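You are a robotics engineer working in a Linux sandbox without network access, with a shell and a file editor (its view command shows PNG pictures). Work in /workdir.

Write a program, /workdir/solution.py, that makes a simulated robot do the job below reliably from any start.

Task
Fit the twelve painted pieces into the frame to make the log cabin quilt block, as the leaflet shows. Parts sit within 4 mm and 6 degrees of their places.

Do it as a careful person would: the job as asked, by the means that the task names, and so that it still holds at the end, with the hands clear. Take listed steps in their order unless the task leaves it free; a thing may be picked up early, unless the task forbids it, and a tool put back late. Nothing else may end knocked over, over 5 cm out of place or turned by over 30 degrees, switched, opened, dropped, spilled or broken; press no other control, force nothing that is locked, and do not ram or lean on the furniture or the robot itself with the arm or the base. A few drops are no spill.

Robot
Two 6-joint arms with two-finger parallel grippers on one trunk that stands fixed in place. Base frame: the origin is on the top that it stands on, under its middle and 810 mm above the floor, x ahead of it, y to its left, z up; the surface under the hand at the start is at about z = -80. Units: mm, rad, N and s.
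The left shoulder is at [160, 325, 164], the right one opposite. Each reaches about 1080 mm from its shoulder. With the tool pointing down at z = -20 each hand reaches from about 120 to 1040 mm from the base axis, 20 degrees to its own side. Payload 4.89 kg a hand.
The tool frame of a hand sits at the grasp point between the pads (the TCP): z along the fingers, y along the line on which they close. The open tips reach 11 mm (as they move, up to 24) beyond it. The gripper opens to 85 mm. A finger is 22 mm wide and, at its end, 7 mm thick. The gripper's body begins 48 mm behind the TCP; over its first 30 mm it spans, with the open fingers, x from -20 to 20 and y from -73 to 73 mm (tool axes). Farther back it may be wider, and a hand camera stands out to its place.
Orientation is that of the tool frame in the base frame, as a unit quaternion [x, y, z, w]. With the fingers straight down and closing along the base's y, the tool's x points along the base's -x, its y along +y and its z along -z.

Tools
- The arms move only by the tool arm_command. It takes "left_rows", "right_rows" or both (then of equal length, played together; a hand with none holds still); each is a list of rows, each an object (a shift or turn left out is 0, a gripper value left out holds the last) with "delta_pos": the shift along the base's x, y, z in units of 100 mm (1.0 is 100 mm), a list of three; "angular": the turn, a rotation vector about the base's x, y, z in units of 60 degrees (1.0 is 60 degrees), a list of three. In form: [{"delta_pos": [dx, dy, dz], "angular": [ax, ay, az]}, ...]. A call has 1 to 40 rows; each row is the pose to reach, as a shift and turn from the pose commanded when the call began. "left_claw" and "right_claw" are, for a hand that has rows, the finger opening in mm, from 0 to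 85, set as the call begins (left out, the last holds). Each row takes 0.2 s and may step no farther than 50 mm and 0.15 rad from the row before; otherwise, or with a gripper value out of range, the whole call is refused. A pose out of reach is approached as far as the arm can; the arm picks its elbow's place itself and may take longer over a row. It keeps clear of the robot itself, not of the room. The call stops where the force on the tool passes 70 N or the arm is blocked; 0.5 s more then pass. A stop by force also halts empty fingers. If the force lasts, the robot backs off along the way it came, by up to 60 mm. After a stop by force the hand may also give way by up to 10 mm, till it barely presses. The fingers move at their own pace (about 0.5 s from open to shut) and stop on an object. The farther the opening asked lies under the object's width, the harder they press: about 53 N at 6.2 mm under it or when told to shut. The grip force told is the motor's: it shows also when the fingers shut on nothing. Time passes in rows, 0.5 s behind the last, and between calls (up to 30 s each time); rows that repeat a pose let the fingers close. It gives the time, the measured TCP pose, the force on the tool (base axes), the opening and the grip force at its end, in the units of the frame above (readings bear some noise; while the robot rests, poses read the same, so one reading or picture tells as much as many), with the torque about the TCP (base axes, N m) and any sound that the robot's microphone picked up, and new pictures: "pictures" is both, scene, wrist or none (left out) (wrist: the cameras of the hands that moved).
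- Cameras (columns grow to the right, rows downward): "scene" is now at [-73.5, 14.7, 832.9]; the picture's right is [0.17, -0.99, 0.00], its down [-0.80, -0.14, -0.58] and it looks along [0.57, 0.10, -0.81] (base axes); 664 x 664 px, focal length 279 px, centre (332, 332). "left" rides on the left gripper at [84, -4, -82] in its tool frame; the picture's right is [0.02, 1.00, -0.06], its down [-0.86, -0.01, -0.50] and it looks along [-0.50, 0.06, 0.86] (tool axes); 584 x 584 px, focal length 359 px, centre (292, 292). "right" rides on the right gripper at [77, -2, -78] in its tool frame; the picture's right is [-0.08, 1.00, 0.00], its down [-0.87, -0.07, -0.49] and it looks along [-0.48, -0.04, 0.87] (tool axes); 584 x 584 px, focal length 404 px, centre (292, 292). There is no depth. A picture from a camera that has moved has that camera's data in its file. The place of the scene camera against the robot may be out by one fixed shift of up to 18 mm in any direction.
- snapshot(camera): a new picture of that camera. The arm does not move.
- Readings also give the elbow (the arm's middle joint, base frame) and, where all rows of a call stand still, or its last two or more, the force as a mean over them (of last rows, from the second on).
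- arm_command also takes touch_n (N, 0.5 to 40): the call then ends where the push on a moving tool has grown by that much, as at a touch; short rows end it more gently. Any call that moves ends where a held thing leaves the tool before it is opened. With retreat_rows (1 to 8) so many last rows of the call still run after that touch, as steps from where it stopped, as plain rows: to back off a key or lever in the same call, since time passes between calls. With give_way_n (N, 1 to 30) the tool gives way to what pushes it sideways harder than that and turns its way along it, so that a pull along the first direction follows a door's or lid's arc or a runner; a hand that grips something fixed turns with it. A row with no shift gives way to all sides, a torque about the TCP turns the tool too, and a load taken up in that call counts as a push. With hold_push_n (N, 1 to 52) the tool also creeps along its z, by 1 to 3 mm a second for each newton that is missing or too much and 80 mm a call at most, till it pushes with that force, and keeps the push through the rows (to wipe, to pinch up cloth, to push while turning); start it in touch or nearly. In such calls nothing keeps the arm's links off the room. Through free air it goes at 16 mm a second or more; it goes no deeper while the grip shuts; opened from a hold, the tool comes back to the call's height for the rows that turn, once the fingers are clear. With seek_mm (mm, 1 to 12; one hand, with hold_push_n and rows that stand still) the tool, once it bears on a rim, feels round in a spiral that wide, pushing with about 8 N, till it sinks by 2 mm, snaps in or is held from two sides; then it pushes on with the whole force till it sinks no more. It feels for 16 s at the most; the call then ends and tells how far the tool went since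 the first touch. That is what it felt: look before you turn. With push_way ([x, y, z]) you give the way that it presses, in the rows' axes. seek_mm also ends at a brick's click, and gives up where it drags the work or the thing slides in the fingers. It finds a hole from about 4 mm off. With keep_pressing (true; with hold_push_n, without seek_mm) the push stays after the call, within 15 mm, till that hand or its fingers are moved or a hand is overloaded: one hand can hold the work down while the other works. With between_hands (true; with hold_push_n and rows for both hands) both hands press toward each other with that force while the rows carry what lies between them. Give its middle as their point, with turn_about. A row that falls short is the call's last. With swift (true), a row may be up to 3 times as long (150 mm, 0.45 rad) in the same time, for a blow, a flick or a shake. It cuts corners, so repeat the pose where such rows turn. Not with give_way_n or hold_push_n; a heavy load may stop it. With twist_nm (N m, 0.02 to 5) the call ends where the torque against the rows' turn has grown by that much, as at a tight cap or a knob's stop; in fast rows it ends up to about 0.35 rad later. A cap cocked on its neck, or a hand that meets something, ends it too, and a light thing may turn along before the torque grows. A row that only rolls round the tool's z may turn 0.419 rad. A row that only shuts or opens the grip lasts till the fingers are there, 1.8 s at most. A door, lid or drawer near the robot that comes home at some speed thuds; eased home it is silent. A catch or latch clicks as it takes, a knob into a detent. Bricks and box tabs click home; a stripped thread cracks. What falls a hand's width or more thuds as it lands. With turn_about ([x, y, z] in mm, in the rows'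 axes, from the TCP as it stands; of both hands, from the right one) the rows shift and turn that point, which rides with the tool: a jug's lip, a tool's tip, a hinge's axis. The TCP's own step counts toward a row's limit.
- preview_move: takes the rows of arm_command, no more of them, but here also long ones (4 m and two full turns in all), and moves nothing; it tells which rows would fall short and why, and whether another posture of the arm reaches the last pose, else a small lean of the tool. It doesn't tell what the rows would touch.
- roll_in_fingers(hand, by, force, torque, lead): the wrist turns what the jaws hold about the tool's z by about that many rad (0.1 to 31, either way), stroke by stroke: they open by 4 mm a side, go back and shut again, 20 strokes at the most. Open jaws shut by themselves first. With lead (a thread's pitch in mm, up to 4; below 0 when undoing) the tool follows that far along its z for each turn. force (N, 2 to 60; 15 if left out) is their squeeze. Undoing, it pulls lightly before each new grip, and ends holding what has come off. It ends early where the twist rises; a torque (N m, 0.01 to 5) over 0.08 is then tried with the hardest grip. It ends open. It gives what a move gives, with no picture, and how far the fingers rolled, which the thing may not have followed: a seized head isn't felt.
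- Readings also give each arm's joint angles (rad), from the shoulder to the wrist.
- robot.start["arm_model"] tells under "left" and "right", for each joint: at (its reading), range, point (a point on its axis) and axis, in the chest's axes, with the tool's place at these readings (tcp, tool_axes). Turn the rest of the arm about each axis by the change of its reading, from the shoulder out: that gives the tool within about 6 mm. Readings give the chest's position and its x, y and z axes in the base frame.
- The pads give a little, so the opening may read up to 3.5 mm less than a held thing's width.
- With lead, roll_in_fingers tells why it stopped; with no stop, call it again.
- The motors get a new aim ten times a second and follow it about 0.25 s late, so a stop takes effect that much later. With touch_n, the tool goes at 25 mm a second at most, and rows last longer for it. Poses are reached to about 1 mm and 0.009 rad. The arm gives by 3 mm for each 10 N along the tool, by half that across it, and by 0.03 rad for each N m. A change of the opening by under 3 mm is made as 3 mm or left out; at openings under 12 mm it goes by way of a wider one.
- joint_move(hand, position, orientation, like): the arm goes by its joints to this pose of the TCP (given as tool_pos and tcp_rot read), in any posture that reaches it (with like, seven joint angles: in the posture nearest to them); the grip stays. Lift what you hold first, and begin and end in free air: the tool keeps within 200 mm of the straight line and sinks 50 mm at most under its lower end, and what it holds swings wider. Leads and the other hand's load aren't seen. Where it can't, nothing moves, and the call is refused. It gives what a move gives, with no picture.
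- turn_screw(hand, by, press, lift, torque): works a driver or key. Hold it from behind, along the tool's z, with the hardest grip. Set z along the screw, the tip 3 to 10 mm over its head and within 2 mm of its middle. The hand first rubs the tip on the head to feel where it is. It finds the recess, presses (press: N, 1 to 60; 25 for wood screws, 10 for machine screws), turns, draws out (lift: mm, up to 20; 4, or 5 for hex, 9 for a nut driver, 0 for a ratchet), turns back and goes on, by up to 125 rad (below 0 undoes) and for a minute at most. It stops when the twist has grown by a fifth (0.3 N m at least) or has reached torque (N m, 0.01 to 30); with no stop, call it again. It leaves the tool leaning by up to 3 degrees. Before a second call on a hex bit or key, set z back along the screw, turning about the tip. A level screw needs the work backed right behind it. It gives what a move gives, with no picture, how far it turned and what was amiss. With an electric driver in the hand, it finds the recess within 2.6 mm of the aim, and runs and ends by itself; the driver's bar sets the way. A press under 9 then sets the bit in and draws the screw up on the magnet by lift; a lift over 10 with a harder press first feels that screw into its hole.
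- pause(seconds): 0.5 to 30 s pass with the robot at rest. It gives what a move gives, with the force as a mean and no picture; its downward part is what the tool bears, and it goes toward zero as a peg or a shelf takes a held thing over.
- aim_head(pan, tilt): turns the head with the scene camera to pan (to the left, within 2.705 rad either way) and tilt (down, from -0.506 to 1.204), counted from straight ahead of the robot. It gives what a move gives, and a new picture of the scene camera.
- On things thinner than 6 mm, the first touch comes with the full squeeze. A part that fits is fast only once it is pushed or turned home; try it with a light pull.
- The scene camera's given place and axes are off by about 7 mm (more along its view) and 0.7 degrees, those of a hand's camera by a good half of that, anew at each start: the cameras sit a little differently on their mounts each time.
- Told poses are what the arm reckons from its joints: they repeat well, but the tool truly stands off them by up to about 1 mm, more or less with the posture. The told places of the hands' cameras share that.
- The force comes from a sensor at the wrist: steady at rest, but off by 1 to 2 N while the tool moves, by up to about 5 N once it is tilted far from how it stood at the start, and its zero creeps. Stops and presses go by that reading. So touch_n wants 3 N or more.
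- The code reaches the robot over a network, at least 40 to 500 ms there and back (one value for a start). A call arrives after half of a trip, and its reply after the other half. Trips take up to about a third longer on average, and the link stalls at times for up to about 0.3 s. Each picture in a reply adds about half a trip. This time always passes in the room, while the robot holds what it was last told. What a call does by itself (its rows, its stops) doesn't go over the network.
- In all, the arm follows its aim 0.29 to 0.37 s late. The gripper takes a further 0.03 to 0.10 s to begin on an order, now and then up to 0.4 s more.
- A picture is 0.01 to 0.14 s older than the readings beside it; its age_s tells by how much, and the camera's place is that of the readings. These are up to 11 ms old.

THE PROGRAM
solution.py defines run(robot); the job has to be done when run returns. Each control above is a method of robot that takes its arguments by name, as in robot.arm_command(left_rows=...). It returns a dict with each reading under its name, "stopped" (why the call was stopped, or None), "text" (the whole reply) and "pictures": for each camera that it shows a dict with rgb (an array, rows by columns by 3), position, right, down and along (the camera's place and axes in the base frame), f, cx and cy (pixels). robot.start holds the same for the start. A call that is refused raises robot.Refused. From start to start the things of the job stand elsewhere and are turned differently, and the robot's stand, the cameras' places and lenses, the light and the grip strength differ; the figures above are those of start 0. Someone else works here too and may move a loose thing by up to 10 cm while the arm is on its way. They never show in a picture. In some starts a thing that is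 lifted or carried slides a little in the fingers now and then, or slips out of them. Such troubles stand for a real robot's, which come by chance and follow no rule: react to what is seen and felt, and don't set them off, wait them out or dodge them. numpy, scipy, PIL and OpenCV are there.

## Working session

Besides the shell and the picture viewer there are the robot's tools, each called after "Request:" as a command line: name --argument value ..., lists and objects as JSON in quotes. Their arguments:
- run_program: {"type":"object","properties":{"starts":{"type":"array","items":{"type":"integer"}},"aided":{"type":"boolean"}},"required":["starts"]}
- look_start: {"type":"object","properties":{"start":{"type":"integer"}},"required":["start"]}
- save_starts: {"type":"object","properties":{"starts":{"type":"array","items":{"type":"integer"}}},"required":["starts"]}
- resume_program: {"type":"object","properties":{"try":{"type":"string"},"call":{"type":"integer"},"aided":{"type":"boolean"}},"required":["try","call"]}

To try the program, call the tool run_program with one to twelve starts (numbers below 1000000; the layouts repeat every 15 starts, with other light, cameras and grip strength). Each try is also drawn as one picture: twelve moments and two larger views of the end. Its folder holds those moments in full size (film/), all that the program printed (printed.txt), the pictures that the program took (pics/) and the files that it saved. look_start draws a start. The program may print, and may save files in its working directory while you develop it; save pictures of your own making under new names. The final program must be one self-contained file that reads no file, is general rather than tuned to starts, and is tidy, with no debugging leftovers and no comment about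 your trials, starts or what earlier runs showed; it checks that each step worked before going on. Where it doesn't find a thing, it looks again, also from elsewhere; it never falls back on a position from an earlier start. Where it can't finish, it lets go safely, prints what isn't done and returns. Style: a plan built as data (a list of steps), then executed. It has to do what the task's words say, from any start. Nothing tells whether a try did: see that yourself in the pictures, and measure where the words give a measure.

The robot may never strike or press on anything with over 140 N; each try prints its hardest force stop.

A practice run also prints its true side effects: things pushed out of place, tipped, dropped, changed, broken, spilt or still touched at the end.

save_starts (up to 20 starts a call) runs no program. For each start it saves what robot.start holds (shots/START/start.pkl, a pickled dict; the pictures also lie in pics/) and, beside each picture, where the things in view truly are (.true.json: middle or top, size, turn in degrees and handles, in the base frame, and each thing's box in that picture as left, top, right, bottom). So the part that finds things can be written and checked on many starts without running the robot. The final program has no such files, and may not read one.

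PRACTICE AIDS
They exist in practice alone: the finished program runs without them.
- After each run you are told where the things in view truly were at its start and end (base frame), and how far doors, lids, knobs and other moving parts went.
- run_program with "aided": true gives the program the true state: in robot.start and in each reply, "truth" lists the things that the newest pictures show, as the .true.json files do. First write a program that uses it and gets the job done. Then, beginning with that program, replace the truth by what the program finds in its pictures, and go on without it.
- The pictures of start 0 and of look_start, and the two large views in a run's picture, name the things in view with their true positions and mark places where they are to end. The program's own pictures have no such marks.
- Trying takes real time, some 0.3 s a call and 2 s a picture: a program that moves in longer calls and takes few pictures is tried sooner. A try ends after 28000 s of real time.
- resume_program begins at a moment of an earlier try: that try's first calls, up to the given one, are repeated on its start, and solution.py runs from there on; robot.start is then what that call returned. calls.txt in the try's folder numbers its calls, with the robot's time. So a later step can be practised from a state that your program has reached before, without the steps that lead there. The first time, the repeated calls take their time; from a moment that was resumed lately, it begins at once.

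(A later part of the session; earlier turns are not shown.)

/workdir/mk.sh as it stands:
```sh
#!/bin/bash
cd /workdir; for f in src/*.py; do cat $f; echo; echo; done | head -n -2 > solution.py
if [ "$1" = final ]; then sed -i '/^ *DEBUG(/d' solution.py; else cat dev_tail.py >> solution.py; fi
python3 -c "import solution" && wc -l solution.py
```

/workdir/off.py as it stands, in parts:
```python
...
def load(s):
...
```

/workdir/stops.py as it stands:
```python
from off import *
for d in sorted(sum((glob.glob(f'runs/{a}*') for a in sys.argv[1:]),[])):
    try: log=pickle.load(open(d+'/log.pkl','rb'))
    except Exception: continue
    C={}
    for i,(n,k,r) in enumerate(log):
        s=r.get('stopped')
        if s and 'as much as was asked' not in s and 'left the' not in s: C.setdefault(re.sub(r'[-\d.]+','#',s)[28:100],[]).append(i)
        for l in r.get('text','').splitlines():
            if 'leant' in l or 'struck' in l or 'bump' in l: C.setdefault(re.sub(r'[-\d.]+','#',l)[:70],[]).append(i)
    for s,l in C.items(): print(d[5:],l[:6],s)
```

Request:
run_program --starts '[103,67,62]' --aided true

```text
start 103: the program ran to its end; ended at 643 s after 212 calls; force stops 0; side effects: none; picture: runs/032_start103/film.png
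truly, at the start (base frame, mm): painted square middle [459.0, -250.0, -66.0], turned 147.0 degrees; painted strip middle [667.0, -408.0, -66.0], turned 88.0 degrees; painted strip middle [664.0, -78.0, -66.0], turned 61.0 degrees; painted strip middle [329.0, -90.0, -66.0], turned -11.0 degrees; painted strip middle [895.0, -428.0, -66.0], turned 166.0 degrees; painted strip middle [793.0, -325.0, -66.0], turned 178.0 degrees; painted strip middle [422.0, -117.0, -66.0], turned -116.0 degrees; painted strip middle [776.0, -389.0, -66.0], turned 177.0 degrees; painted strip middle [830.0, -99.0, -66.0], turned 18.0 degrees; painted strip middle [300.0, -166.0, -66.0], turned 172.0 degrees; painted strip middle [375.0, -370.0, -66.0], turned -169.0 degrees; painted strip middle [845.0, -206.0, -66.0], turned -180.0 degrees; block leaflet middle [533.0, -552.0, 67.0], turned 180.0 degrees; block frame middle [617.0, -238.0, -58.0], turned 179.0 degrees
truly, at the end (base frame, mm): painted square middle [593.0, -225.0, -53.0], turned 179.0 degrees; painted strip middle [605.0, -202.0, -53.0], turned 178.0 degrees; painted strip middle [640.0, -214.0, -53.0], turned 88.0 degrees; painted strip middle [615.0, -248.0, -53.0], turned -2.0 degrees; painted strip middle [569.0, -223.0, -53.0], turned -92.0 degrees; painted strip middle [605.0, -178.0, -53.0], turned 178.0 degrees; painted strip middle [663.0, -214.0, -53.0], turned -92.0 degrees; painted strip middle [614.0, -271.0, -53.0], turned 178.0 degrees; painted strip middle [545.0, -222.0, -53.0], turned 89.0 degrees; painted strip middle [606.0, -154.0, -53.0], turned 178.0 degrees; painted strip middle [686.0, -215.0, -53.0], turned -91.0 degrees; painted strip middle [614.0, -295.0, -53.0], turned 178.0 degrees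; block frame middle [616.0, -238.0, -58.0], turned 179.0 degrees; block leaflet middle [533.0, -552.0, 67.0], turned 180.0 degrees
[211] The block is complete.

start 67: the program ran to its end; ended at 656 s after 234 calls; force stops 0; side effects: none; picture: runs/032_start67/film.png
truly, at the start (base frame, mm): painted square middle [760.0, -115.0, -65.0], turned -48.0 degrees; painted strip middle [466.0, -273.0, -65.0], turned 146.0 degrees; painted strip middle [943.0, -326.0, -65.0], turned 33.0 degrees; painted strip middle [486.0, -400.0, -65.0], turned -55.0 degrees; painted strip middle [921.0, -223.0, -65.0], turned -90.0 degrees; painted strip middle [980.0, -574.0, -65.0], turned 21.0 degrees; painted strip middle [541.0, -119.0, -65.0], turned 19.0 degrees; painted strip middle [984.0, -392.0, -65.0], turned 179.0 degrees; painted strip middle [1013.0, -178.0, -65.0], turned -178.0 degrees; painted strip middle [595.0, -237.0, -65.0], turned 122.0 degrees; painted strip middle [553.0, -330.0, -65.0], turned -180.0 degrees; painted strip middle [1086.0, -313.0, -65.0], turned 154.0 degrees; block leaflet middle [681.0, -613.0, 49.0], turned 164.0 degrees
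truly, at the end (base frame, mm): painted square middle [760.0, -281.0, -52.0], turned -92.0 degrees; painted strip middle [773.0, -257.0, -52.0], turned 178.0 degrees; painted strip middle [809.0, -271.0, -52.0], turned 88.0 degrees; painted strip middle [783.0, -306.0, -52.0], turned -2.0 degrees; painted strip middle [735.0, -280.0, -52.0], turned -92.0 degrees; painted strip middle [773.0, -233.0, -52.0], turned -3.0 degrees; painted strip middle [833.0, -271.0, -52.0], turned 88.0 degrees; painted strip middle [782.0, -330.0, -52.0], turned 178.0 degrees; painted strip middle [711.0, -278.0, -52.0], turned -92.0 degrees; painted strip middle [774.0, -208.0, -52.0], turned 178.0 degrees; painted strip middle [858.0, -272.0, -52.0], turned -92.0 degrees; painted strip middle [781.0, -355.0, -52.0], turned 178.0 degrees; block frame middle [784.0, -295.0, -56.0], turned 178.0 degrees; block leaflet middle [681.0, -613.0, 49.0], turned 164.0 degrees
[133] Fitting the long blue strip: it isn't where it was.
[233] The block is complete.

start 62: the program ran to its end; ended at 689 s after 234 calls; force stops 0; side effects: none; picture: runs/032_start62/film.png
truly, at the start (base frame, mm): painted square middle [709.0, -387.0, -68.0], turned -25.0 degrees; painted strip middle [382.0, -383.0, -68.0], turned 140.0 degrees; painted strip middle [939.0, -332.0, -68.0], turned 132.0 degrees; painted strip middle [403.0, -206.0, -68.0], turned -163.0 degrees; painted strip middle [841.0, -81.0, -68.0], turned -18.0 degrees; painted strip middle [1034.0, -372.0, -68.0], turned -115.0 degrees; painted strip middle [428.0, -81.0, -68.0], turned 32.0 degrees; painted strip middle [888.0, -265.0, -68.0], turned -175.0 degrees; painted strip middle [1044.0,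 -69.0, -68.0], turned -1.0 degrees; painted strip middle [389.0, -148.0, -68.0], turned -178.0 degrees; painted strip middle [486.0, -337.0, -68.0], turned 72.0 degrees; painted strip middle [978.0, -178.0, -68.0], turned 168.0 degrees; block leaflet middle [603.0, -559.0, 57.0], turned -167.0 degrees; block frame middle [667.0, -231.0, -59.0], turned -178.0 degrees
truly, at the end (base frame, mm): painted square middle [640.0, -217.0, -54.0], turned 2.0 degrees; painted strip middle [652.0, -191.0, -54.0], turned -178.0 degrees; painted strip middle [690.0, -203.0, -54.0], turned 92.0 degrees; painted strip middle [666.0, -241.0, -54.0], turned -178.0 degrees; painted strip middle [614.0, -217.0, -54.0], turned -88.0 degrees; painted strip middle [651.0, -166.0, -54.0], turned -179.0 degrees; painted strip middle [715.0, -201.0, -54.0], turned 92.0 degrees; painted strip middle [666.0, -266.0, -54.0], turned -178.0 degrees; painted strip middle [588.0, -218.0, -54.0], turned 92.0 degrees; painted strip middle [649.0, -139.0, -54.0], turned -178.0 degrees; painted strip middle [741.0, -200.0, -54.0], turned 92.0 degrees; painted strip middle [668.0, -292.0, -54.0], turned -178.0 degrees; block frame middle [666.0, -230.0, -59.0], turned -178.0 degrees; block leaflet middle [603.0, -559.0, 57.0], turned -167.0 degrees
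[233] The block is complete.
```

```bash
cd /workdir && grep RESULT runs/032*/debug.txt; python3 stops.py 032; python3 t78.py | grep 032_; ./mk.sh final && cp solution.py final_2.py && cp -r src src_v9 && md5sum solution.py; grep -n -i "debug\|truth\|open(\|pickle\|start [0-9]\|trial run" solution.py; awk 'length>120{print FILENAME": "FNR": "length}' solution.py; python3 -m pyflakes solution.py 2>&1 | head; cat chk.py endpics.py
```

```text
runs/032_start103/debug.txt:[212] ** RESULT 12 mm [0.9 1.  0.5 0.8 0.8 0.9 0.7 1.4 1.4 0.5 1.1 0.7] deg 0.6 tilts [0] cpu 78 t 642.8
runs/032_start62/debug.txt:[234] ** RESULT 12 mm [1.  0.8 1.8 1.1 1.2 1.3 1.7 2.1 1.7 1.6 1.1 1. ] deg 1.1 tilts [0] cpu 75 t 689.1
runs/032_start67/debug.txt:[234] ** RESULT 12 mm [0.5 0.5 0.6 1.1 1.1 1.2 1.2 1.5 1.8 1.1 0.6 1.4] deg 1.1 tilts [0] cpu 83 t 656.1
((19, 28, 14, 23, 95, []), '032_start67')
((21, 38, 10, 23, 97, []), '032_start62')
((28, 43, 9, 23, 91, []), '032_start103')
1626 solution.py
919abb21419c700014fcefd50324c8f5  solution.py
python3.13: No module named pyflakes
import numpy as np, glob, json, cv2, sys
SL=[(1,0),(.5,-1),(-1,-.5),(0,1),(2,0),(.5,-2),(-2,-.5),(0,2),(3,0),(.5,-3),(-3,-.5),(0,3)]
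def scale(l):
    ks=[]
    for f in glob.glob(f'shots/{l}/pics/*.true.json'):
        J=json.load(open(f)); J=J if isinstance(J,list) else next(v for v in J.values() if isinstance(v,list))
        for t in J:
            if t['name']=='painted strip':
                n=round(t['size'][0]/t['size'][1]); ks.append((t['size'][0],24*n-.5))
    a=np.array(ks); return a[:,0].sum()/a[:,1].sum()
for line in open('ends.txt'):
    s,r=line.split(':'); A=np.array([list(map(float,x.split())) for x in r.split(';')]); k=scale(int(s)%15)
    th=np.radians(A[-1,3]); R=np.array([[np.cos(th),-np.sin(th)],[np.sin(th),np.cos(th)]])
    c=A[-1,:2]-R@[0,13*k]; e=np.linalg.norm(A[:12,:2]-c-np.array(SL)@R.T*24*k,axis=1)
    want=np.array([90,0]*6); per=np.array([90]+[180]*11); a=np.abs((A[:12,3]-A[-1,3]-want+per/2)%per-per/2)
    print(s,'layout',int(s)%15,'k %.3f'%k,'max mm %.1f'%e.max(),'max deg',a.max(),'z spread',np.ptp(A[:12,2]))
import glob, cv2, sys, numpy as np
ims=[]
for d in sorted(glob.glob(f'runs/{sys.argv[1]}_*'),key=lambda d:int(d.split('start')[1])):
    f=sorted(glob.glob(d+'/pics/*.png'))[-2]; im=cv2.resize(cv2.imread(f),(440,440)); im=np.clip(im*(235/np.percentile(im,99.7)),0,255).astype(np.uint8); cv2.putText(im,d.split('_')[1],(4,16),0,.55,(0,255,255),1); ims.append(im)
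while len(ims)%4: ims.append(ims[0]*0)
cv2.imwrite('v/ends.png',np.vstack([np.hstack(ims[i:i+4]) for i in range(0,len(ims),4)]))
```

Request:
run_program --starts '[20000,20001,20002,20003,20004,20005,20006,20007,20008,20009,20010,20011]'

```text
start 20000: the program ran to its end; ended at 725 s after 248 calls; force stops 0; side effects: none; picture: runs/033_start20000/film.png
truly, at the start (base frame, mm): painted square middle [618.0, -107.0, -66.0], turned 114.0 degrees; painted strip middle [598.0, -178.0, -66.0], turned -21.0 degrees; painted strip middle [707.0, -85.0, -66.0], turned -132.0 degrees; painted strip middle [420.0, -198.0, -66.0], turned 171.0 degrees; painted strip middle [964.0, -343.0, -66.0], turned 37.0 degrees; painted strip middle [848.0, -454.0, -66.0], turned 178.0 degrees; painted strip middle [491.0, -322.0, -66.0], turned -171.0 degrees; painted strip middle [967.0, -409.0, -66.0], turned 178.0 degrees; painted strip middle [1023.0, -218.0, -66.0], turned -139.0 degrees; painted strip middle [463.0, -124.0, -66.0], turned 18.0 degrees; painted strip middle [578.0, -260.0, -66.0], turned -172.0 degrees; painted strip middle [954.0, -179.0, -66.0], turned -91.0 degrees; block leaflet middle [674.0, -592.0, 50.0], turned 178.0 degrees; block frame middle [782.0, -276.0, -58.0], turned 175.0 degrees
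truly, at the end (base frame, mm): painted square middle [757.0, -259.0, -53.0], turned 85.0 degrees; painted strip middle [772.0, -236.0, -53.0], turned -5.0 degrees; painted strip middle [808.0, -251.0, -53.0], turned -95.0 degrees; painted strip middle [780.0, -286.0, -53.0], turned 175.0 degrees; painted strip middle [732.0, -257.0, -53.0], turned 85.0 degrees; painted strip middle [774.0, -210.0, -53.0], turned 174.0 degrees; painted strip middle [833.0, -253.0, -53.0], turned -95.0 degrees; painted strip middle [777.0, -311.0, -53.0], turned 175.0 degrees; painted strip middle [706.0, -254.0, -53.0], turned -95.0 degrees; painted strip middle [776.0, -184.0, -53.0], turned -5.0 degrees; painted strip middle [858.0, -255.0, -53.0], turned -95.0 degrees; painted strip middle [775.0, -336.0, -53.0], turned 175.0 degrees; block frame middle [781.0, -275.0, -58.0], turned 175.0 degrees; block leaflet middle [674.0, -592.0, 50.0], turned 178.0 degrees
Fitting the white square: it isn't where it was.
Fitting the white square: it slipped out of the fingers.
Fitting the short blue strip: it slipped out of the fingers.
Fitting the long grey strip: it slipped out of the fingers.
The block is complete.

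start 20001: the program ran to its end; ended at 696 s after 225 calls; force stops 0; side effects: none; picture: runs/033_start20001/film.png
truly, at the start (base frame, mm): painted square middle [572.0, -230.0, -68.0], turned -85.0 degrees; painted strip middle [714.0, -98.0, -68.0], turned 168.0 degrees; painted strip middle [901.0, -297.0, -68.0], turned -151.0 degrees; painted strip middle [580.0, -378.0, -68.0], turned 62.0 degrees; painted strip middle [964.0, -424.0, -68.0], turned -135.0 degrees; painted strip middle [865.0, -91.0, -68.0], turned 164.0 degrees; painted strip middle [441.0, -201.0, -68.0], turned -1.0 degrees; painted strip middle [936.0, -357.0, -68.0], turned 173.0 degrees; painted strip middle [968.0, -165.0, -68.0], turned -168.0 degrees; painted strip middle [603.0, -80.0, -68.0], turned 6.0 degrees; painted strip middle [759.0, -431.0, -68.0], turned -165.0 degrees; painted strip middle [1086.0, -302.0, -68.0], turned -65.0 degrees; block leaflet middle [667.0, -608.0, 65.0], turned -179.0 degrees
truly, at the end (base frame, mm): painted square middle [718.0, -247.0, -56.0], turned -93.0 degrees; painted strip middle [730.0, -226.0, -56.0], turned 177.0 degrees; painted strip middle [762.0, -238.0, -56.0], turned -93.0 degrees; painted strip middle [738.0, -270.0, -56.0], turned -3.0 degrees; painted strip middle [696.0, -245.0, -56.0], turned -93.0 degrees; painted strip middle [731.0, -203.0, -56.0], turned 176.0 degrees; painted strip middle [784.0, -239.0, -56.0], turned -93.0 degrees; painted strip middle [737.0, -292.0, -56.0], turned 177.0 degrees; painted strip middle [673.0, -244.0, -56.0], turned -93.0 degrees; painted strip middle [732.0, -180.0, -56.0], turned -3.0 degrees; painted strip middle [806.0, -240.0, -56.0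], turned -93.0 degrees; painted strip middle [736.0, -314.0, -56.0], turned -3.0 degrees; block frame middle [739.0, -260.0, -60.0], turned 177.0 degrees; block leaflet middle [667.0, -608.0, 65.0], turned -179.0 degrees
The block is complete.

start 20002: the program ran to its end; ended at 643 s after 226 calls; force stops 0; side effects: none; picture: runs/033_start20002/film.png
truly, at the start (base frame, mm): painted square middle [760.0, -116.0, -65.0], turned -48.0 degrees; painted strip middle [466.0, -273.0, -65.0], turned 146.0 degrees; painted strip middle [943.0, -327.0, -65.0], turned 33.0 degrees; painted strip middle [486.0, -400.0, -65.0], turned -55.0 degrees; painted strip middle [921.0, -223.0, -65.0], turned -90.0 degrees; painted strip middle [980.0, -575.0, -65.0], turned 21.0 degrees; painted strip middle [541.0, -119.0, -65.0], turned 19.0 degrees; painted strip middle [984.0, -392.0, -65.0], turned 179.0 degrees; painted strip middle [1013.0, -178.0, -65.0], turned -178.0 degrees; painted strip middle [595.0, -237.0, -65.0], turned 122.0 degrees; painted strip middle [553.0, -330.0, -65.0], turned -180.0 degrees; painted strip middle [1086.0, -313.0, -65.0], turned 154.0 degrees; block leaflet middle [681.0, -613.0, 49.0], turned 164.0 degrees
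truly, at the end (base frame, mm): painted square middle [760.0, -281.0, -52.0], turned -92.0 degrees; painted strip middle [773.0, -258.0, -52.0], turned 178.0 degrees; painted strip middle [809.0, -271.0, -52.0], turned 88.0 degrees; painted strip middle [783.0, -306.0, -52.0], turned -2.0 degrees; painted strip middle [735.0, -280.0, -52.0], turned -92.0 degrees; painted strip middle [773.0, -233.0, -52.0], turned -3.0 degrees; painted strip middle [833.0, -271.0, -52.0], turned 88.0 degrees; painted strip middle [782.0, -330.0, -52.0], turned 178.0 degrees; painted strip middle [711.0, -279.0, -52.0], turned -92.0 degrees; painted strip middle [774.0, -208.0, -52.0], turned 178.0 degrees; painted strip middle [857.0, -272.0, -52.0], turned -92.0 degrees; painted strip middle [781.0, -354.0, -52.0], turned -2.0 degrees; block frame middle [784.0, -295.0, -56.0], turned 178.0 degrees; block leaflet middle [681.0, -613.0, 49.0], turned 164.0 degrees
The block is complete.

start 20003: the program ran to its end; ended at 891 s after 306 calls; force stops 0; side effects: none; picture: runs/033_start20003/film.png
truly, at the start (base frame, mm): painted square middle [605.0, -273.0, -67.0], turned 23.0 degrees; painted strip middle [569.0, -515.0, -67.0], turned -33.0 degrees; painted strip middle [906.0, -193.0, -67.0], turned -161.0 degrees; painted strip middle [389.0, -344.0, -67.0], turned -94.0 degrees; painted strip middle [935.0, -569.0, -67.0], turned -57.0 degrees; painted strip middle [1067.0, -285.0, -67.0], turned 4.0 degrees; painted strip middle [743.0, -182.0, -67.0], turned 154.0 degrees; painted strip middle [976.0, -473.0, -67.0], turned 175.0 degrees; painted strip middle [972.0, -234.0, -67.0], turned 100.0 degrees; painted strip middle [542.0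, -202.0, -67.0], turned -160.0 degrees; painted strip middle [548.0, -400.0, -67.0], turned -173.0 degrees; painted strip middle [1051.0, -364.0, -67.0], turned 177.0 degrees; block leaflet middle [646.0, -673.0, 54.0], turned -176.0 degrees
truly, at the end (base frame, mm): painted square middle [750.0, -350.0, -54.0], turned -2.0 degrees; painted strip middle [762.0, -327.0, -54.0], turned -2.0 degrees; painted strip middle [797.0, -339.0, -54.0], turned -92.0 degrees; painted strip middle [772.0, -373.0, -54.0], turned 178.0 degrees; painted strip middle [726.0, -348.0, -54.0], turned -92.0 degrees; painted strip middle [762.0, -303.0, -54.0], turned -2.0 degrees; painted strip middle [820.0, -340.0, -54.0], turned 88.0 degrees; painted strip middle [771.0, -396.0, -54.0], turned 178.0 degrees; painted strip middle [702.0, -347.0, -54.0], turned 88.0 degrees; painted strip middle [763.0, -279.0, -54.0], turned 178.0 degrees; painted strip middle [843.0, -340.0, -54.0], turned -92.0 degrees; painted strip middle [771.0, -420.0, -54.0], turned 178.0 degrees; block frame middle [773.0, -363.0, -59.0], turned 178.0 degrees; block leaflet middle [646.0, -673.0, 54.0], turned -176.0 degrees
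Fitting the short light blue strip: it slipped out of the fingers.
Fitting the short grey strip: it slipped out of the fingers.
The block is complete.

start 20004: the program ran to its end; ended at 646 s after 226 calls; force stops 0; side effects: none; picture: runs/033_start20004/film.png
truly, at the start (base frame, mm): painted square middle [794.0, -184.0, -59.0], turned -83.0 degrees; painted strip middle [557.0, -374.0, -61.0], turned 119.0 degrees; painted strip middle [696.0, -147.0, -61.0], turned 10.0 degrees; painted strip middle [567.0, -268.0, -61.0], turned 144.0 degrees; painted strip middle [911.0, -392.0, -61.0], turned 174.0 degrees; painted strip middle [731.0, -484.0, -61.0], turned 173.0 degrees; painted strip middle [559.0, -176.0, -61.0], turned -31.0 degrees; painted strip middle [995.0, -468.0, -61.0], turned -165.0 degrees; painted strip middle [1011.0, -238.0, -61.0], turned -59.0 degrees; painted strip middle [403.0, -252.0, -61.0], turned 85.0 degrees; painted strip middle [424.0, -434.0, -61.0], turned 89.0 degrees; painted strip middle [1034.0, -342.0, -61.0], turned -179.0 degrees; block leaflet middle [732.0, -641.0, 70.0], turned 174.0 degrees
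truly, at the end (base frame, mm): painted square middle [716.0, -308.0, -48.0], turned -95.0 degrees; painted strip middle [729.0, -285.0, -48.0], turned 175.0 degrees; painted strip middle [764.0, -300.0, -48.0], turned 85.0 degrees; painted strip middle [737.0, -334.0, -48.0], turned 175.0 degrees; painted strip middle [691.0, -306.0, -48.0], turned -95.0 degrees; painted strip middle [731.0, -261.0, -48.0], turned 175.0 degrees; painted strip middle [788.0, -302.0, -48.0], turned -95.0 degrees; painted strip middle [735.0, -358.0, -48.0], turned 175.0 degrees; painted strip middle [666.0, -303.0, -48.0], turned -95.0 degrees; painted strip middle [733.0, -236.0, -48.0], turned -5.0 degrees; painted strip middle [813.0, -303.0, -48.0], turned 85.0 degrees; painted strip middle [733.0, -382.0, -48.0], turned 175.0 degrees; block frame middle [738.0, -323.0, -53.0], turned 175.0 degrees; block leaflet middle [732.0, -641.0, 70.0], turned 174.0 degrees
The block is complete.

start 20005: the program ran to its end; ended at 745 s after 259 calls; force stops 0; side effects: none; picture: runs/033_start20005/film.png
truly, at the start (base frame, mm): painted square middle [626.0, -52.0, -67.0], turned -140.0 degrees; painted strip middle [600.0, -403.0, -67.0], turned 144.0 degrees; painted strip middle [685.0, -65.0, -67.0], turned -171.0 degrees; painted strip middle [550.0, -102.0, -67.0], turned 172.0 degrees; painted strip middle [829.0, -70.0, -67.0], turned 72.0 degrees; painted strip middle [988.0, -254.0, -67.0], turned 25.0 degrees; painted strip middle [437.0, -239.0, -67.0], turned 25.0 degrees; painted strip middle [986.0, -381.0, -67.0], turned 167.0 degrees; painted strip middle [983.0, -128.0, -67.0], turned -162.0 degrees; painted strip middle [434.0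, -140.0, -67.0], turned -149.0 degrees; painted strip middle [551.0, -219.0, -67.0], turned -90.0 degrees; painted strip middle [819.0, -390.0, -67.0], turned -169.0 degrees; block leaflet middle [736.0, -556.0, 59.0], turned 179.0 degrees; block frame middle [740.0, -232.0, -59.0], turned 179.0 degrees
truly, at the end (base frame, mm): painted square middle [717.0, -218.0, -55.0], turned 179.0 degrees; painted strip middle [729.0, -197.0, -55.0], turned 179.0 degrees; painted strip middle [762.0, -208.0, -55.0], turned 89.0 degrees; painted strip middle [739.0, -241.0, -55.0], turned 179.0 degrees; painted strip middle [695.0, -217.0, -55.0], turned 89.0 degrees; painted strip middle [729.0, -174.0, -55.0], turned -2.0 degrees; painted strip middle [784.0, -208.0, -55.0], turned 89.0 degrees; painted strip middle [738.0, -263.0, -55.0], turned 179.0 degrees; painted strip middle [672.0, -217.0, -55.0], turned 89.0 degrees; painted strip middle [729.0, -151.0, -55.0], turned 179.0 degrees; painted strip middle [806.0, -208.0, -55.0], turned -91.0 degrees; painted strip middle [738.0, -285.0, -55.0], turned 179.0 degrees; block frame middle [739.0, -231.0, -59.0], turned 179.0 degrees; block leaflet middle [736.0, -556.0, 59.0], turned 179.0 degrees
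Fitting the long cream strip: it slipped out of the fingers.
Fitting the short navy strip: it slipped out of the fingers.
Fitting the short navy strip: it slipped out of the fingers.
The block is complete.

start 20006: the program ran to its end; ended at 745 s after 244 calls; force stops 0; side effects: none; picture: runs/033_start20006/film.png
truly, at the start (base frame, mm): painted square middle [704.0, -420.0, -62.0], turned -168.0 degrees; painted strip middle [498.0, -300.0, -62.0], turned -37.0 degrees; painted strip middle [752.0, -90.0, -62.0], turned 126.0 degrees; painted strip middle [555.0, -301.0, -62.0], turned -91.0 degrees; painted strip middle [1114.0, -293.0, -62.0], turned 42.0 degrees; painted strip middle [1052.0, -108.0, -62.0], turned -135.0 degrees; painted strip middle [485.0, -83.0, -62.0], turned -174.0 degrees; painted strip middle [940.0, -422.0, -62.0], turned 156.0 degrees; painted strip middle [915.0, -75.0, -62.0], turned 165.0 degrees; painted strip middle [486.0, -173.0, -62.0], turned 173.0 degrees; painted strip middle [432.0, -409.0, -62.0], turned 150.0 degrees; painted strip middle [1020.0, -222.0, -62.0], turned 179.0 degrees; block leaflet middle [824.0, -579.0, 62.0], turned 176.0 degrees; block frame middle [753.0, -251.0, -53.0], turned 178.0 degrees
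truly, at the end (base frame, mm): painted square middle [728.0, -236.0, -48.0], turned 178.0 degrees; painted strip middle [741.0, -213.0, -48.0], turned -2.0 degrees; painted strip middle [777.0, -226.0, -48.0], turned 88.0 degrees; painted strip middle [751.0, -261.0, -48.0], turned 178.0 degrees; painted strip middle [703.0, -235.0, -48.0], turned 88.0 degrees; painted strip middle [741.0, -188.0, -48.0], turned 178.0 degrees; painted strip middle [801.0, -226.0, -48.0], turned 88.0 degrees; painted strip middle [750.0, -285.0, -48.0], turned 178.0 degrees; painted strip middle [678.0, -234.0, -48.0], turned 88.0 degrees; painted strip middle [742.0, -163.0, -48.0], turned 178.0 degrees; painted strip middle [825.0, -226.0, -48.0], turned 88.0 degrees; painted strip middle [750.0, -310.0, -48.0], turned -2.0 degrees; block frame middle [752.0, -250.0, -53.0], turned 178.0 degrees; block leaflet middle [824.0, -579.0, 62.0], turned 176.0 degrees
Fitting the short grey strip: it isn't where it was.
The block is complete.

start 20007: the program ran to its end; ended at 780 s after 262 calls; force stops 0; side effects: lc dark4 on the floor; picture: runs/033_start20007/film.png
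truly, at the start (base frame, mm): painted square middle [589.0, -407.0, -63.0], turned -25.0 degrees; painted strip middle [516.0, -485.0, -63.0], turned 178.0 degrees; painted strip middle [862.0, -182.0, -63.0], turned -170.0 degrees; painted strip middle [618.0, -304.0, -61.0], turned 92.0 degrees; painted strip middle [787.0, -184.0, -63.0], turned 70.0 degrees; painted strip middle [1050.0, -478.0, -63.0], turned -80.0 degrees; painted strip middle [541.0, -204.0, -63.0], turned -172.0 degrees; painted strip middle [945.0, -497.0, -63.0], turned -153.0 degrees; painted strip middle [933.0, -265.0, -63.0], turned -110.0 degrees; painted strip middle [509.0, -271.0, -63.0], turned 174.0 degrees; painted strip middle [399.0, -382.0, -63.0], turned 125.0 degrees; painted strip middle [1073.0, -266.0, -63.0], turned 166.0 degrees; block leaflet middle [637.0, -650.0, 53.0], turned 177.0 degrees
truly, at the end (base frame, mm): 
Fitting the white square: it isn't where it was.
Fitting the long cream strip: it slipped out of the fingers.
Fitting the long cream strip: it slipped out of the fingers.
Fitting the short blue strip: it slipped out of the fingers.
Fitting the short blue strip: it slipped out of the fingers.
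Stopped: the short blue strip is nowhere to be seen. Not done: fit the short blue strip, fit the long blue strip, fit the short grey strip, fit the long grey strip, fit the short navy strip, fit the long navy strip, check the whole block, take the hand away.

start 20008: the program ran to its end; ended at 638 s after 216 calls; force stops 0; side effects: none; picture: runs/033_start20008/film.png
truly, at the start (base frame, mm): painted square middle [459.0, -250.0, -66.0], turned 147.0 degrees; painted strip middle [667.0, -408.0, -66.0], turned 88.0 degrees; painted strip middle [664.0, -78.0, -66.0], turned 61.0 degrees; painted strip middle [329.0, -90.0, -66.0], turned -11.0 degrees; painted strip middle [895.0, -428.0, -66.0], turned 166.0 degrees; painted strip middle [793.0, -325.0, -66.0], turned 178.0 degrees; painted strip middle [422.0, -117.0, -66.0], turned -116.0 degrees; painted strip middle [776.0, -389.0, -66.0], turned 177.0 degrees; painted strip middle [830.0, -99.0, -66.0], turned 18.0 degrees; painted strip middle [300.0, -166.0, -66.0], turned 172.0 degrees; painted strip middle [375.0, -370.0, -66.0], turned -169.0 degrees; painted strip middle [845.0, -206.0, -66.0], turned -180.0 degrees; block leaflet middle [533.0, -552.0, 67.0], turned 180.0 degrees; block frame middle [617.0, -238.0, -58.0], turned 179.0 degrees
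truly, at the end (base frame, mm): painted square middle [593.0, -224.0, -53.0], turned 178.0 degrees; painted strip middle [605.0, -201.0, -53.0], turned 178.0 degrees; painted strip middle [640.0, -214.0, -53.0], turned 88.0 degrees; painted strip middle [615.0, -248.0, -53.0], turned -2.0 degrees; painted strip middle [569.0, -223.0, -53.0], turned -92.0 degrees; painted strip middle [605.0, -178.0, -53.0], turned 178.0 degrees; painted strip middle [663.0, -214.0, -53.0], turned -92.0 degrees; painted strip middle [614.0, -271.0, -53.0], turned 178.0 degrees; painted strip middle [546.0, -222.0, -53.0], turned 88.0 degrees; painted strip middle [606.0, -154.0, -53.0], turned 178.0 degrees; painted strip middle [686.0, -214.0, -53.0], turned -92.0 degrees; painted strip middle [614.0, -294.0, -53.0], turned 178.0 degrees; block frame middle [616.0, -237.0, -58.0], turned 179.0 degrees; block leaflet middle [533.0, -552.0, 67.0], turned 180.0 degrees
Fitting the short cream strip: it isn't where it was.
The block is complete.

start 20009: the program ran to its end; ended at 652 s after 232 calls; force stops 0; side effects: none; picture: runs/033_start20009/film.png
truly, at the start (base frame, mm): painted square middle [482.0, 464.0, -70.0], turned 17.0 degrees; painted strip middle [694.0, 230.0, -70.0], turned -67.0 degrees; painted strip middle [802.0, 710.0, -70.0], turned -151.0 degrees; painted strip middle [567.0, 216.0, -70.0], turned -149.0 degrees; painted strip middle [966.0, 674.0, -70.0], turned 40.0 degrees; painted strip middle [888.0, 589.0, -70.0], turned -132.0 degrees; painted strip middle [559.0, 542.0, -70.0], turned -95.0 degrees; painted strip middle [1008.0, 554.0, -70.0], turned -126.0 degrees; painted strip middle [880.0, 685.0, -70.0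], turned 46.0 degrees; painted strip middle [416.0, 332.0, -70.0], turned -143.0 degrees; painted strip middle [577.0, 385.0, -70.0], turned -44.0 degrees; painted strip middle [890.0, 406.0, -70.0], turned 52.0 degrees; block frame middle [749.0, 487.0, -62.0], turned -136.0 degrees
truly, at the end (base frame, mm): painted square middle [722.0, 479.0, -57.0], turned 44.0 degrees; painted strip middle [715.0, 505.0, -57.0], turned 44.0 degrees; painted strip middle [749.0, 521.0, -57.0], turned 134.0 degrees; painted strip middle [756.0, 478.0, -57.0], turned -136.0 degrees; painted strip middle [705.0, 463.0, -57.0], turned -46.0 degrees; painted strip middle [697.0, 522.0, -57.0], turned -137.0 degrees; painted strip middle [765.0, 538.0, -57.0], turned -46.0 degrees; painted strip middle [772.0, 461.0, -57.0], turned -136.0 degrees; painted strip middle [686.0, 446.0, -57.0], turned -46.0 degrees; painted strip middle [680.0, 540.0, -57.0], turned -136.0 degrees; painted strip middle [782.0, 554.0, -57.0], turned -46.0 degrees; painted strip middle [789.0, 444.0, -57.0], turned 44.0 degrees; block frame middle [749.0, 486.0, -62.0], turned -136.0 degrees; block leaflet middle [1028.0, 287.0, 64.0], turned -132.0 degrees
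Fitting the white square: it isn't where it was.
Fitting the short navy strip: it slipped out of the fingers.
The block is complete.

start 20010: the program ran to its end; ended at 690 s after 224 calls; force stops 0; side effects: none; picture: runs/033_start20010/film.png
truly, at the start (base frame, mm): painted square middle [850.0, 310.0, -72.0], turned -171.0 degrees; painted strip middle [566.0, 353.0, -72.0], turned 147.0 degrees; painted strip middle [968.0, 407.0, -72.0], turned -87.0 degrees; painted strip middle [413.0, 277.0, -72.0], turned -167.0 degrees; painted strip middle [996.0, 737.0, -72.0], turned 41.0 degrees; painted strip middle [1027.0, 660.0, -72.0], turned 76.0 degrees; painted strip middle [493.0, 439.0, -72.0], turned -130.0 degrees; painted strip middle [962.0, 498.0, -72.0], turned -138.0 degrees; painted strip middle [850.0, 667.0, -72.0], turned -42.0 degrees; painted strip middle [590.0, 542.0, -72.0], turned -139.0 degrees; painted strip middle [679.0, 187.0, -72.0], turned 75.0 degrees; painted strip middle [913.0, 553.0, -72.0], turned -153.0 degrees; block frame middle [746.0, 429.0, -64.0], turned -139.0 degrees
truly, at the end (base frame, mm): painted square middle [720.0, 424.0, -59.0], turned -139.0 degrees; painted strip middle [714.0, 447.0, -59.0], turned -139.0 degrees; painted strip middle [746.0, 461.0, -59.0], turned -50.0 degrees; painted strip middle [751.0, 421.0, -59.0], turned -140.0 degrees; painted strip middle [703.0, 410.0, -59.0], turned 130.0 degrees; painted strip middle [699.0, 464.0, -59.0], turned 40.0 degrees; painted strip middle [763.0, 475.0, -59.0], turned -50.0 degrees; painted strip middle [765.0, 405.0, -59.0], turned -140.0 degrees; painted strip middle [685.0, 395.0, -59.0], turned -50.0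 degrees; painted strip middle [684.0, 482.0, -59.0], turned -139.0 degrees; painted strip middle [780.0, 490.0, -59.0], turned 131.0 degrees; painted strip middle [779.0, 388.0, -59.0], turned -139.0 degrees; block frame middle [745.0, 429.0, -64.0], turned -139.0 degrees; block leaflet middle [921.0, 146.0, 52.0], turned -130.0 degrees
Fitting the short light blue strip: it isn't where it was.
The block is complete.

start 20011: the program ran to its end; ended at 803 s after 254 calls; force stops 0; side effects: none; picture: runs/033_start20011/film.png
truly, at the start (base frame, mm): painted square middle [502.0, 268.0, -70.0], turned -83.0 degrees; painted strip middle [692.0, 238.0, -70.0], turned 120.0 degrees; painted strip middle [1071.0, 528.0, -70.0], turned 45.0 degrees; painted strip middle [603.0, 183.0, -70.0], turned -119.0 degrees; painted strip middle [865.0, 582.0, -70.0], turned 92.0 degrees; painted strip middle [608.0, 553.0, -70.0], turned 63.0 degrees; painted strip middle [514.0, 450.0, -70.0], turned -13.0 degrees; painted strip middle [1003.0, 557.0, -70.0], turned -156.0 degrees; painted strip middle [832.0, 755.0, -70.0], turned 37.0 degrees; painted strip middle [533.0, 372.0, -70.0], turned -139.0 degrees; painted strip middle [607.0, 311.0, -70.0], turned -140.0 degrees; painted strip middle [967.0, 667.0, -70.0], turned 77.0 degrees; block frame middle [757.0, 466.0, -61.0], turned -139.0 degrees
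truly, at the end (base frame, mm): painted square middle [731.0, 460.0, -57.0], turned -49.0 degrees; painted strip middle [724.0, 485.0, -57.0], turned -139.0 degrees; painted strip middle [758.0, 500.0, -57.0], turned 131.0 degrees; painted strip middle [763.0, 458.0, -57.0], turned -139.0 degrees; painted strip middle [713.0, 445.0, -57.0], turned 131.0 degrees; painted strip middle [708.0, 503.0, -57.0], turned 41.0 degrees; painted strip middle [775.0, 515.0, -57.0], turned -49.0 degrees; painted strip middle [778.0, 440.0, -57.0], turned -139.0 degrees; painted strip middle [694.0, 429.0, -57.0], turned -49.0 degrees; painted strip middle [692.0, 521.0, -57.0], turned -139.0 degrees; painted strip middle [793.0, 531.0, -57.0], turned -49.0 degrees; painted strip middle [794.0, 423.0, -57.0], turned 41.0 degrees; block frame middle [757.0, 466.0, -61.0], turned -139.0 degrees; block leaflet middle [991.0, 223.0, 61.0], turned -146.0 degrees
Fitting the long grey strip: it isn't where it was.
Fitting the long grey strip: the frame isn't where it was.
The block is complete.
```

```bash
cd /workdir && ls runs/033_start20007 runs/033_start20007/pics | head -30; ls runs/033_start20007/pics/*.png | wc -l; cat runs/033_start20007/pics/050*.json; python3 - <<'E'
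import glob,json,numpy as np
for f in sorted(glob.glob('/workdir/runs/033_start20007/pics/*.json')):
    if 'true' in f: continue
    J=json.load(open(f)); n=int(f.split('/')[-1][:3])
    if 50<=n<=100: print(f.split('/')[-1],np.round(J.get('position')),J.get('time_s'))
E
```

```text
runs/033_start20007:
calls.txt
film
film.png
pics
printed.txt
solution.py

runs/033_start20007/pics:
000_left.json
000_left.png
000_right.json
000_right.png
000_scene.json
000_scene.png
005_right.json
005_right.png
006_right.json
006_right.png
008_right.json
008_right.png
011_right.json
011_right.png
012_right.json
012_right.png
014_right.json
014_right.png
015_right.json
015_right.png
017_right.json
168
055_right.json [ 622. -320.  160.] None
056_right.json [ 689. -408.  160.] None
058_right.json [ 409. -464.  157.] None
059_right.json [ 481. -554.  157.] None
062_right.json [ 436. -476.   78.] None
066_right.json [ 658. -301.   89.] None
074_right.json [ 631. -296.  171.] None
075_right.json [ 701. -388.  170.] None
076_right.json [ 754. -185.  157.] None
078_right.json [ 843. -258.  157.] None
080_right.json [ 782. -191.   78.] None
084_right.json [ 769. -414.   89.] None
091_right.json [ 750. -440.  170.] None
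092_right.json [ 842. -369.  170.] None
094_right.json [ 604. -416.  169.] None
095_right.json [ 692. -332.  169.] None
098_right.json [ 517. -300.   50.] Nonecat: 'runs/033_start20007/pics/050*.json': No such file or directory
```

View /workdir/runs/033_start20007/film.png

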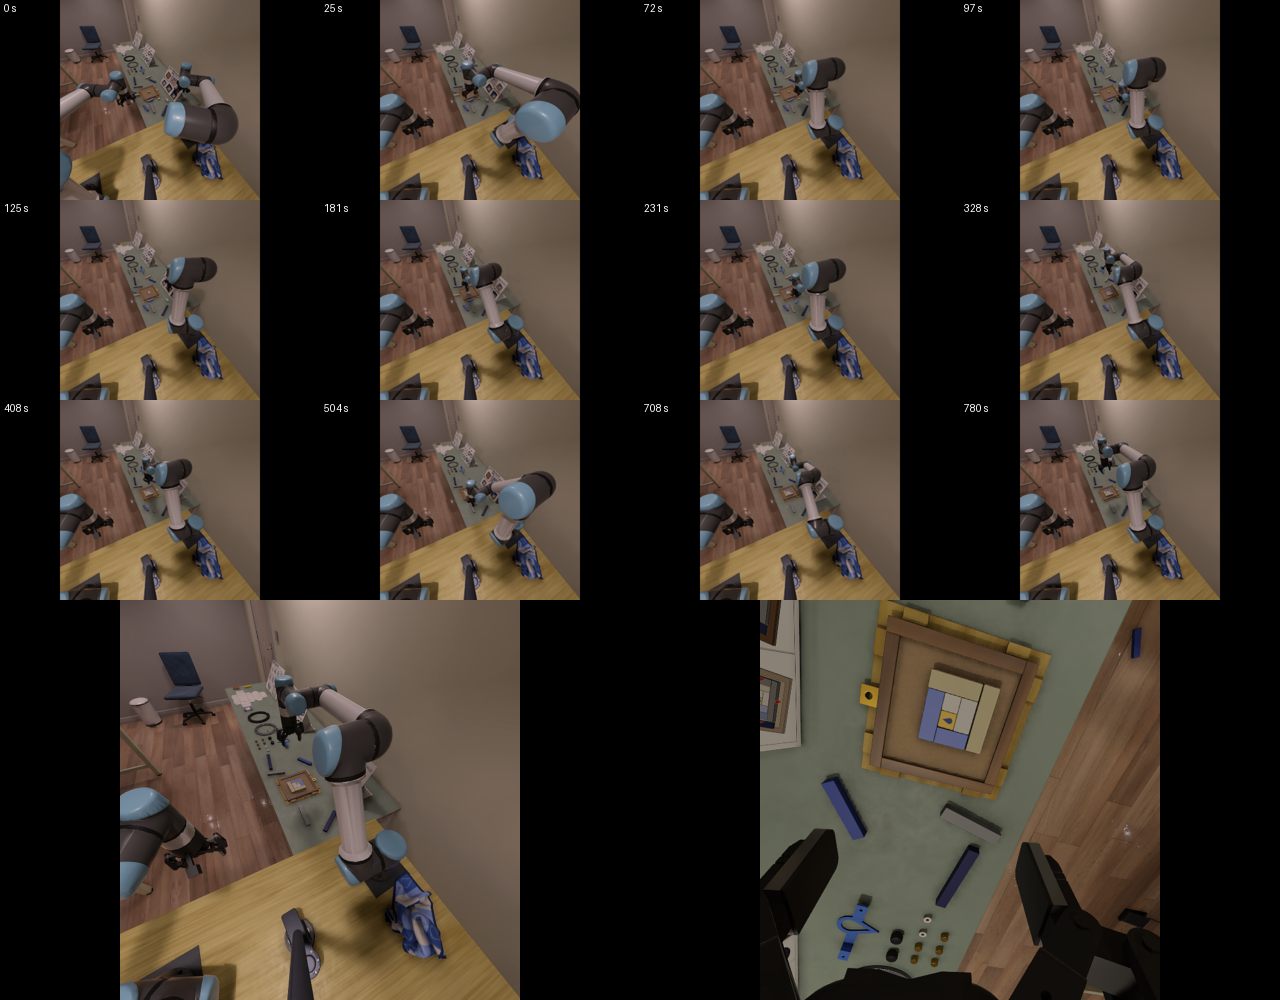

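```bash
cd /workdir && python3 - <<'E'
import glob,json,numpy as np,cv2
T={int(l.split()[0]):l.split()[1] for l in open('runs/033_start20007/calls.txt') if l.split()[0].isdigit()}
ims=[]
for f in sorted(glob.glob('/workdir/runs/033_start20007/pics/*.json')):
    J=json.load(open(f)); n=int(f.split('/')[-1][:3])
    if 150<=n<=190:
        print(n,np.round(J.get('position')),T.get(n))
        im=cv2.imread(f[:-4]+'png'); im=np.clip(im*1.6,0,255).astype(np.uint8); im=cv2.resize(im,(420,420)); cv2.putText(im,str(n),(5,20),0,.6,(0,255,255)); ims.append(im)
print({k:v for k,v in T.items() if 150<=k<=190})
ims=ims[:16]
while len(ims)%4: ims.append(ims[0]*0)
cv2.imwrite('v/a.png',np.vstack([np.hstack(ims[i:i+4]) for i in range(0,len(ims),4)]))
E
```

```text
150 [ 964. -313.  213.] 412.2
151 [ 887. -361.  206.] 414.1
154 [ 939. -353.   66.] 421.4
160 [ 944. -327.  215.] 433.2
162 [ 908. -378.  212.] 438.0
164 [ 948. -342.   66.] 443.4
172 [ 549. -317.  180.] 463.9
173 [ 435. -372.  180.] 466.0
175 [ 496. -343.   78.] 471.9
179 [ 659. -276.   89.] 485.5
185 [ 656. -208.  191.] 506.2
186 [ 663. -335.  191.] 509.4
188 [ 442. -138.  178.] 517.8
189 [ 475. -260.  177.] 519.8
{150: '412.2', 151: '414.1', 152: '416.2', 153: '417.7', 154: '421.4', 155: '423.1', 156: '425.4', 157: '427.3', 158: '429.6', 159: '431.2', 160: '433.2', 161: '436.5', 162: '438.0', 163: '441.7', 164: '443.4', 165: '445.4', 166: '447.1', 167: '449.4', 168: '451.3', 169: '453.2', 170: '457.5', 171: '459.6', 172: '463.9', 173: '466.0', 174: '469.7', 175: '471.9', 176: '476.9', 177: '478.8', 178: '483.4', 179: '485.5', 180: '491.5', 181: '493.7', 182: '496.8', 183: '499.0', 184: '504.3', 185: '506.2', 186: '509.4', 187: '511.4', 188: '517.8', 189: '519.8', 190: '523.2'}
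```

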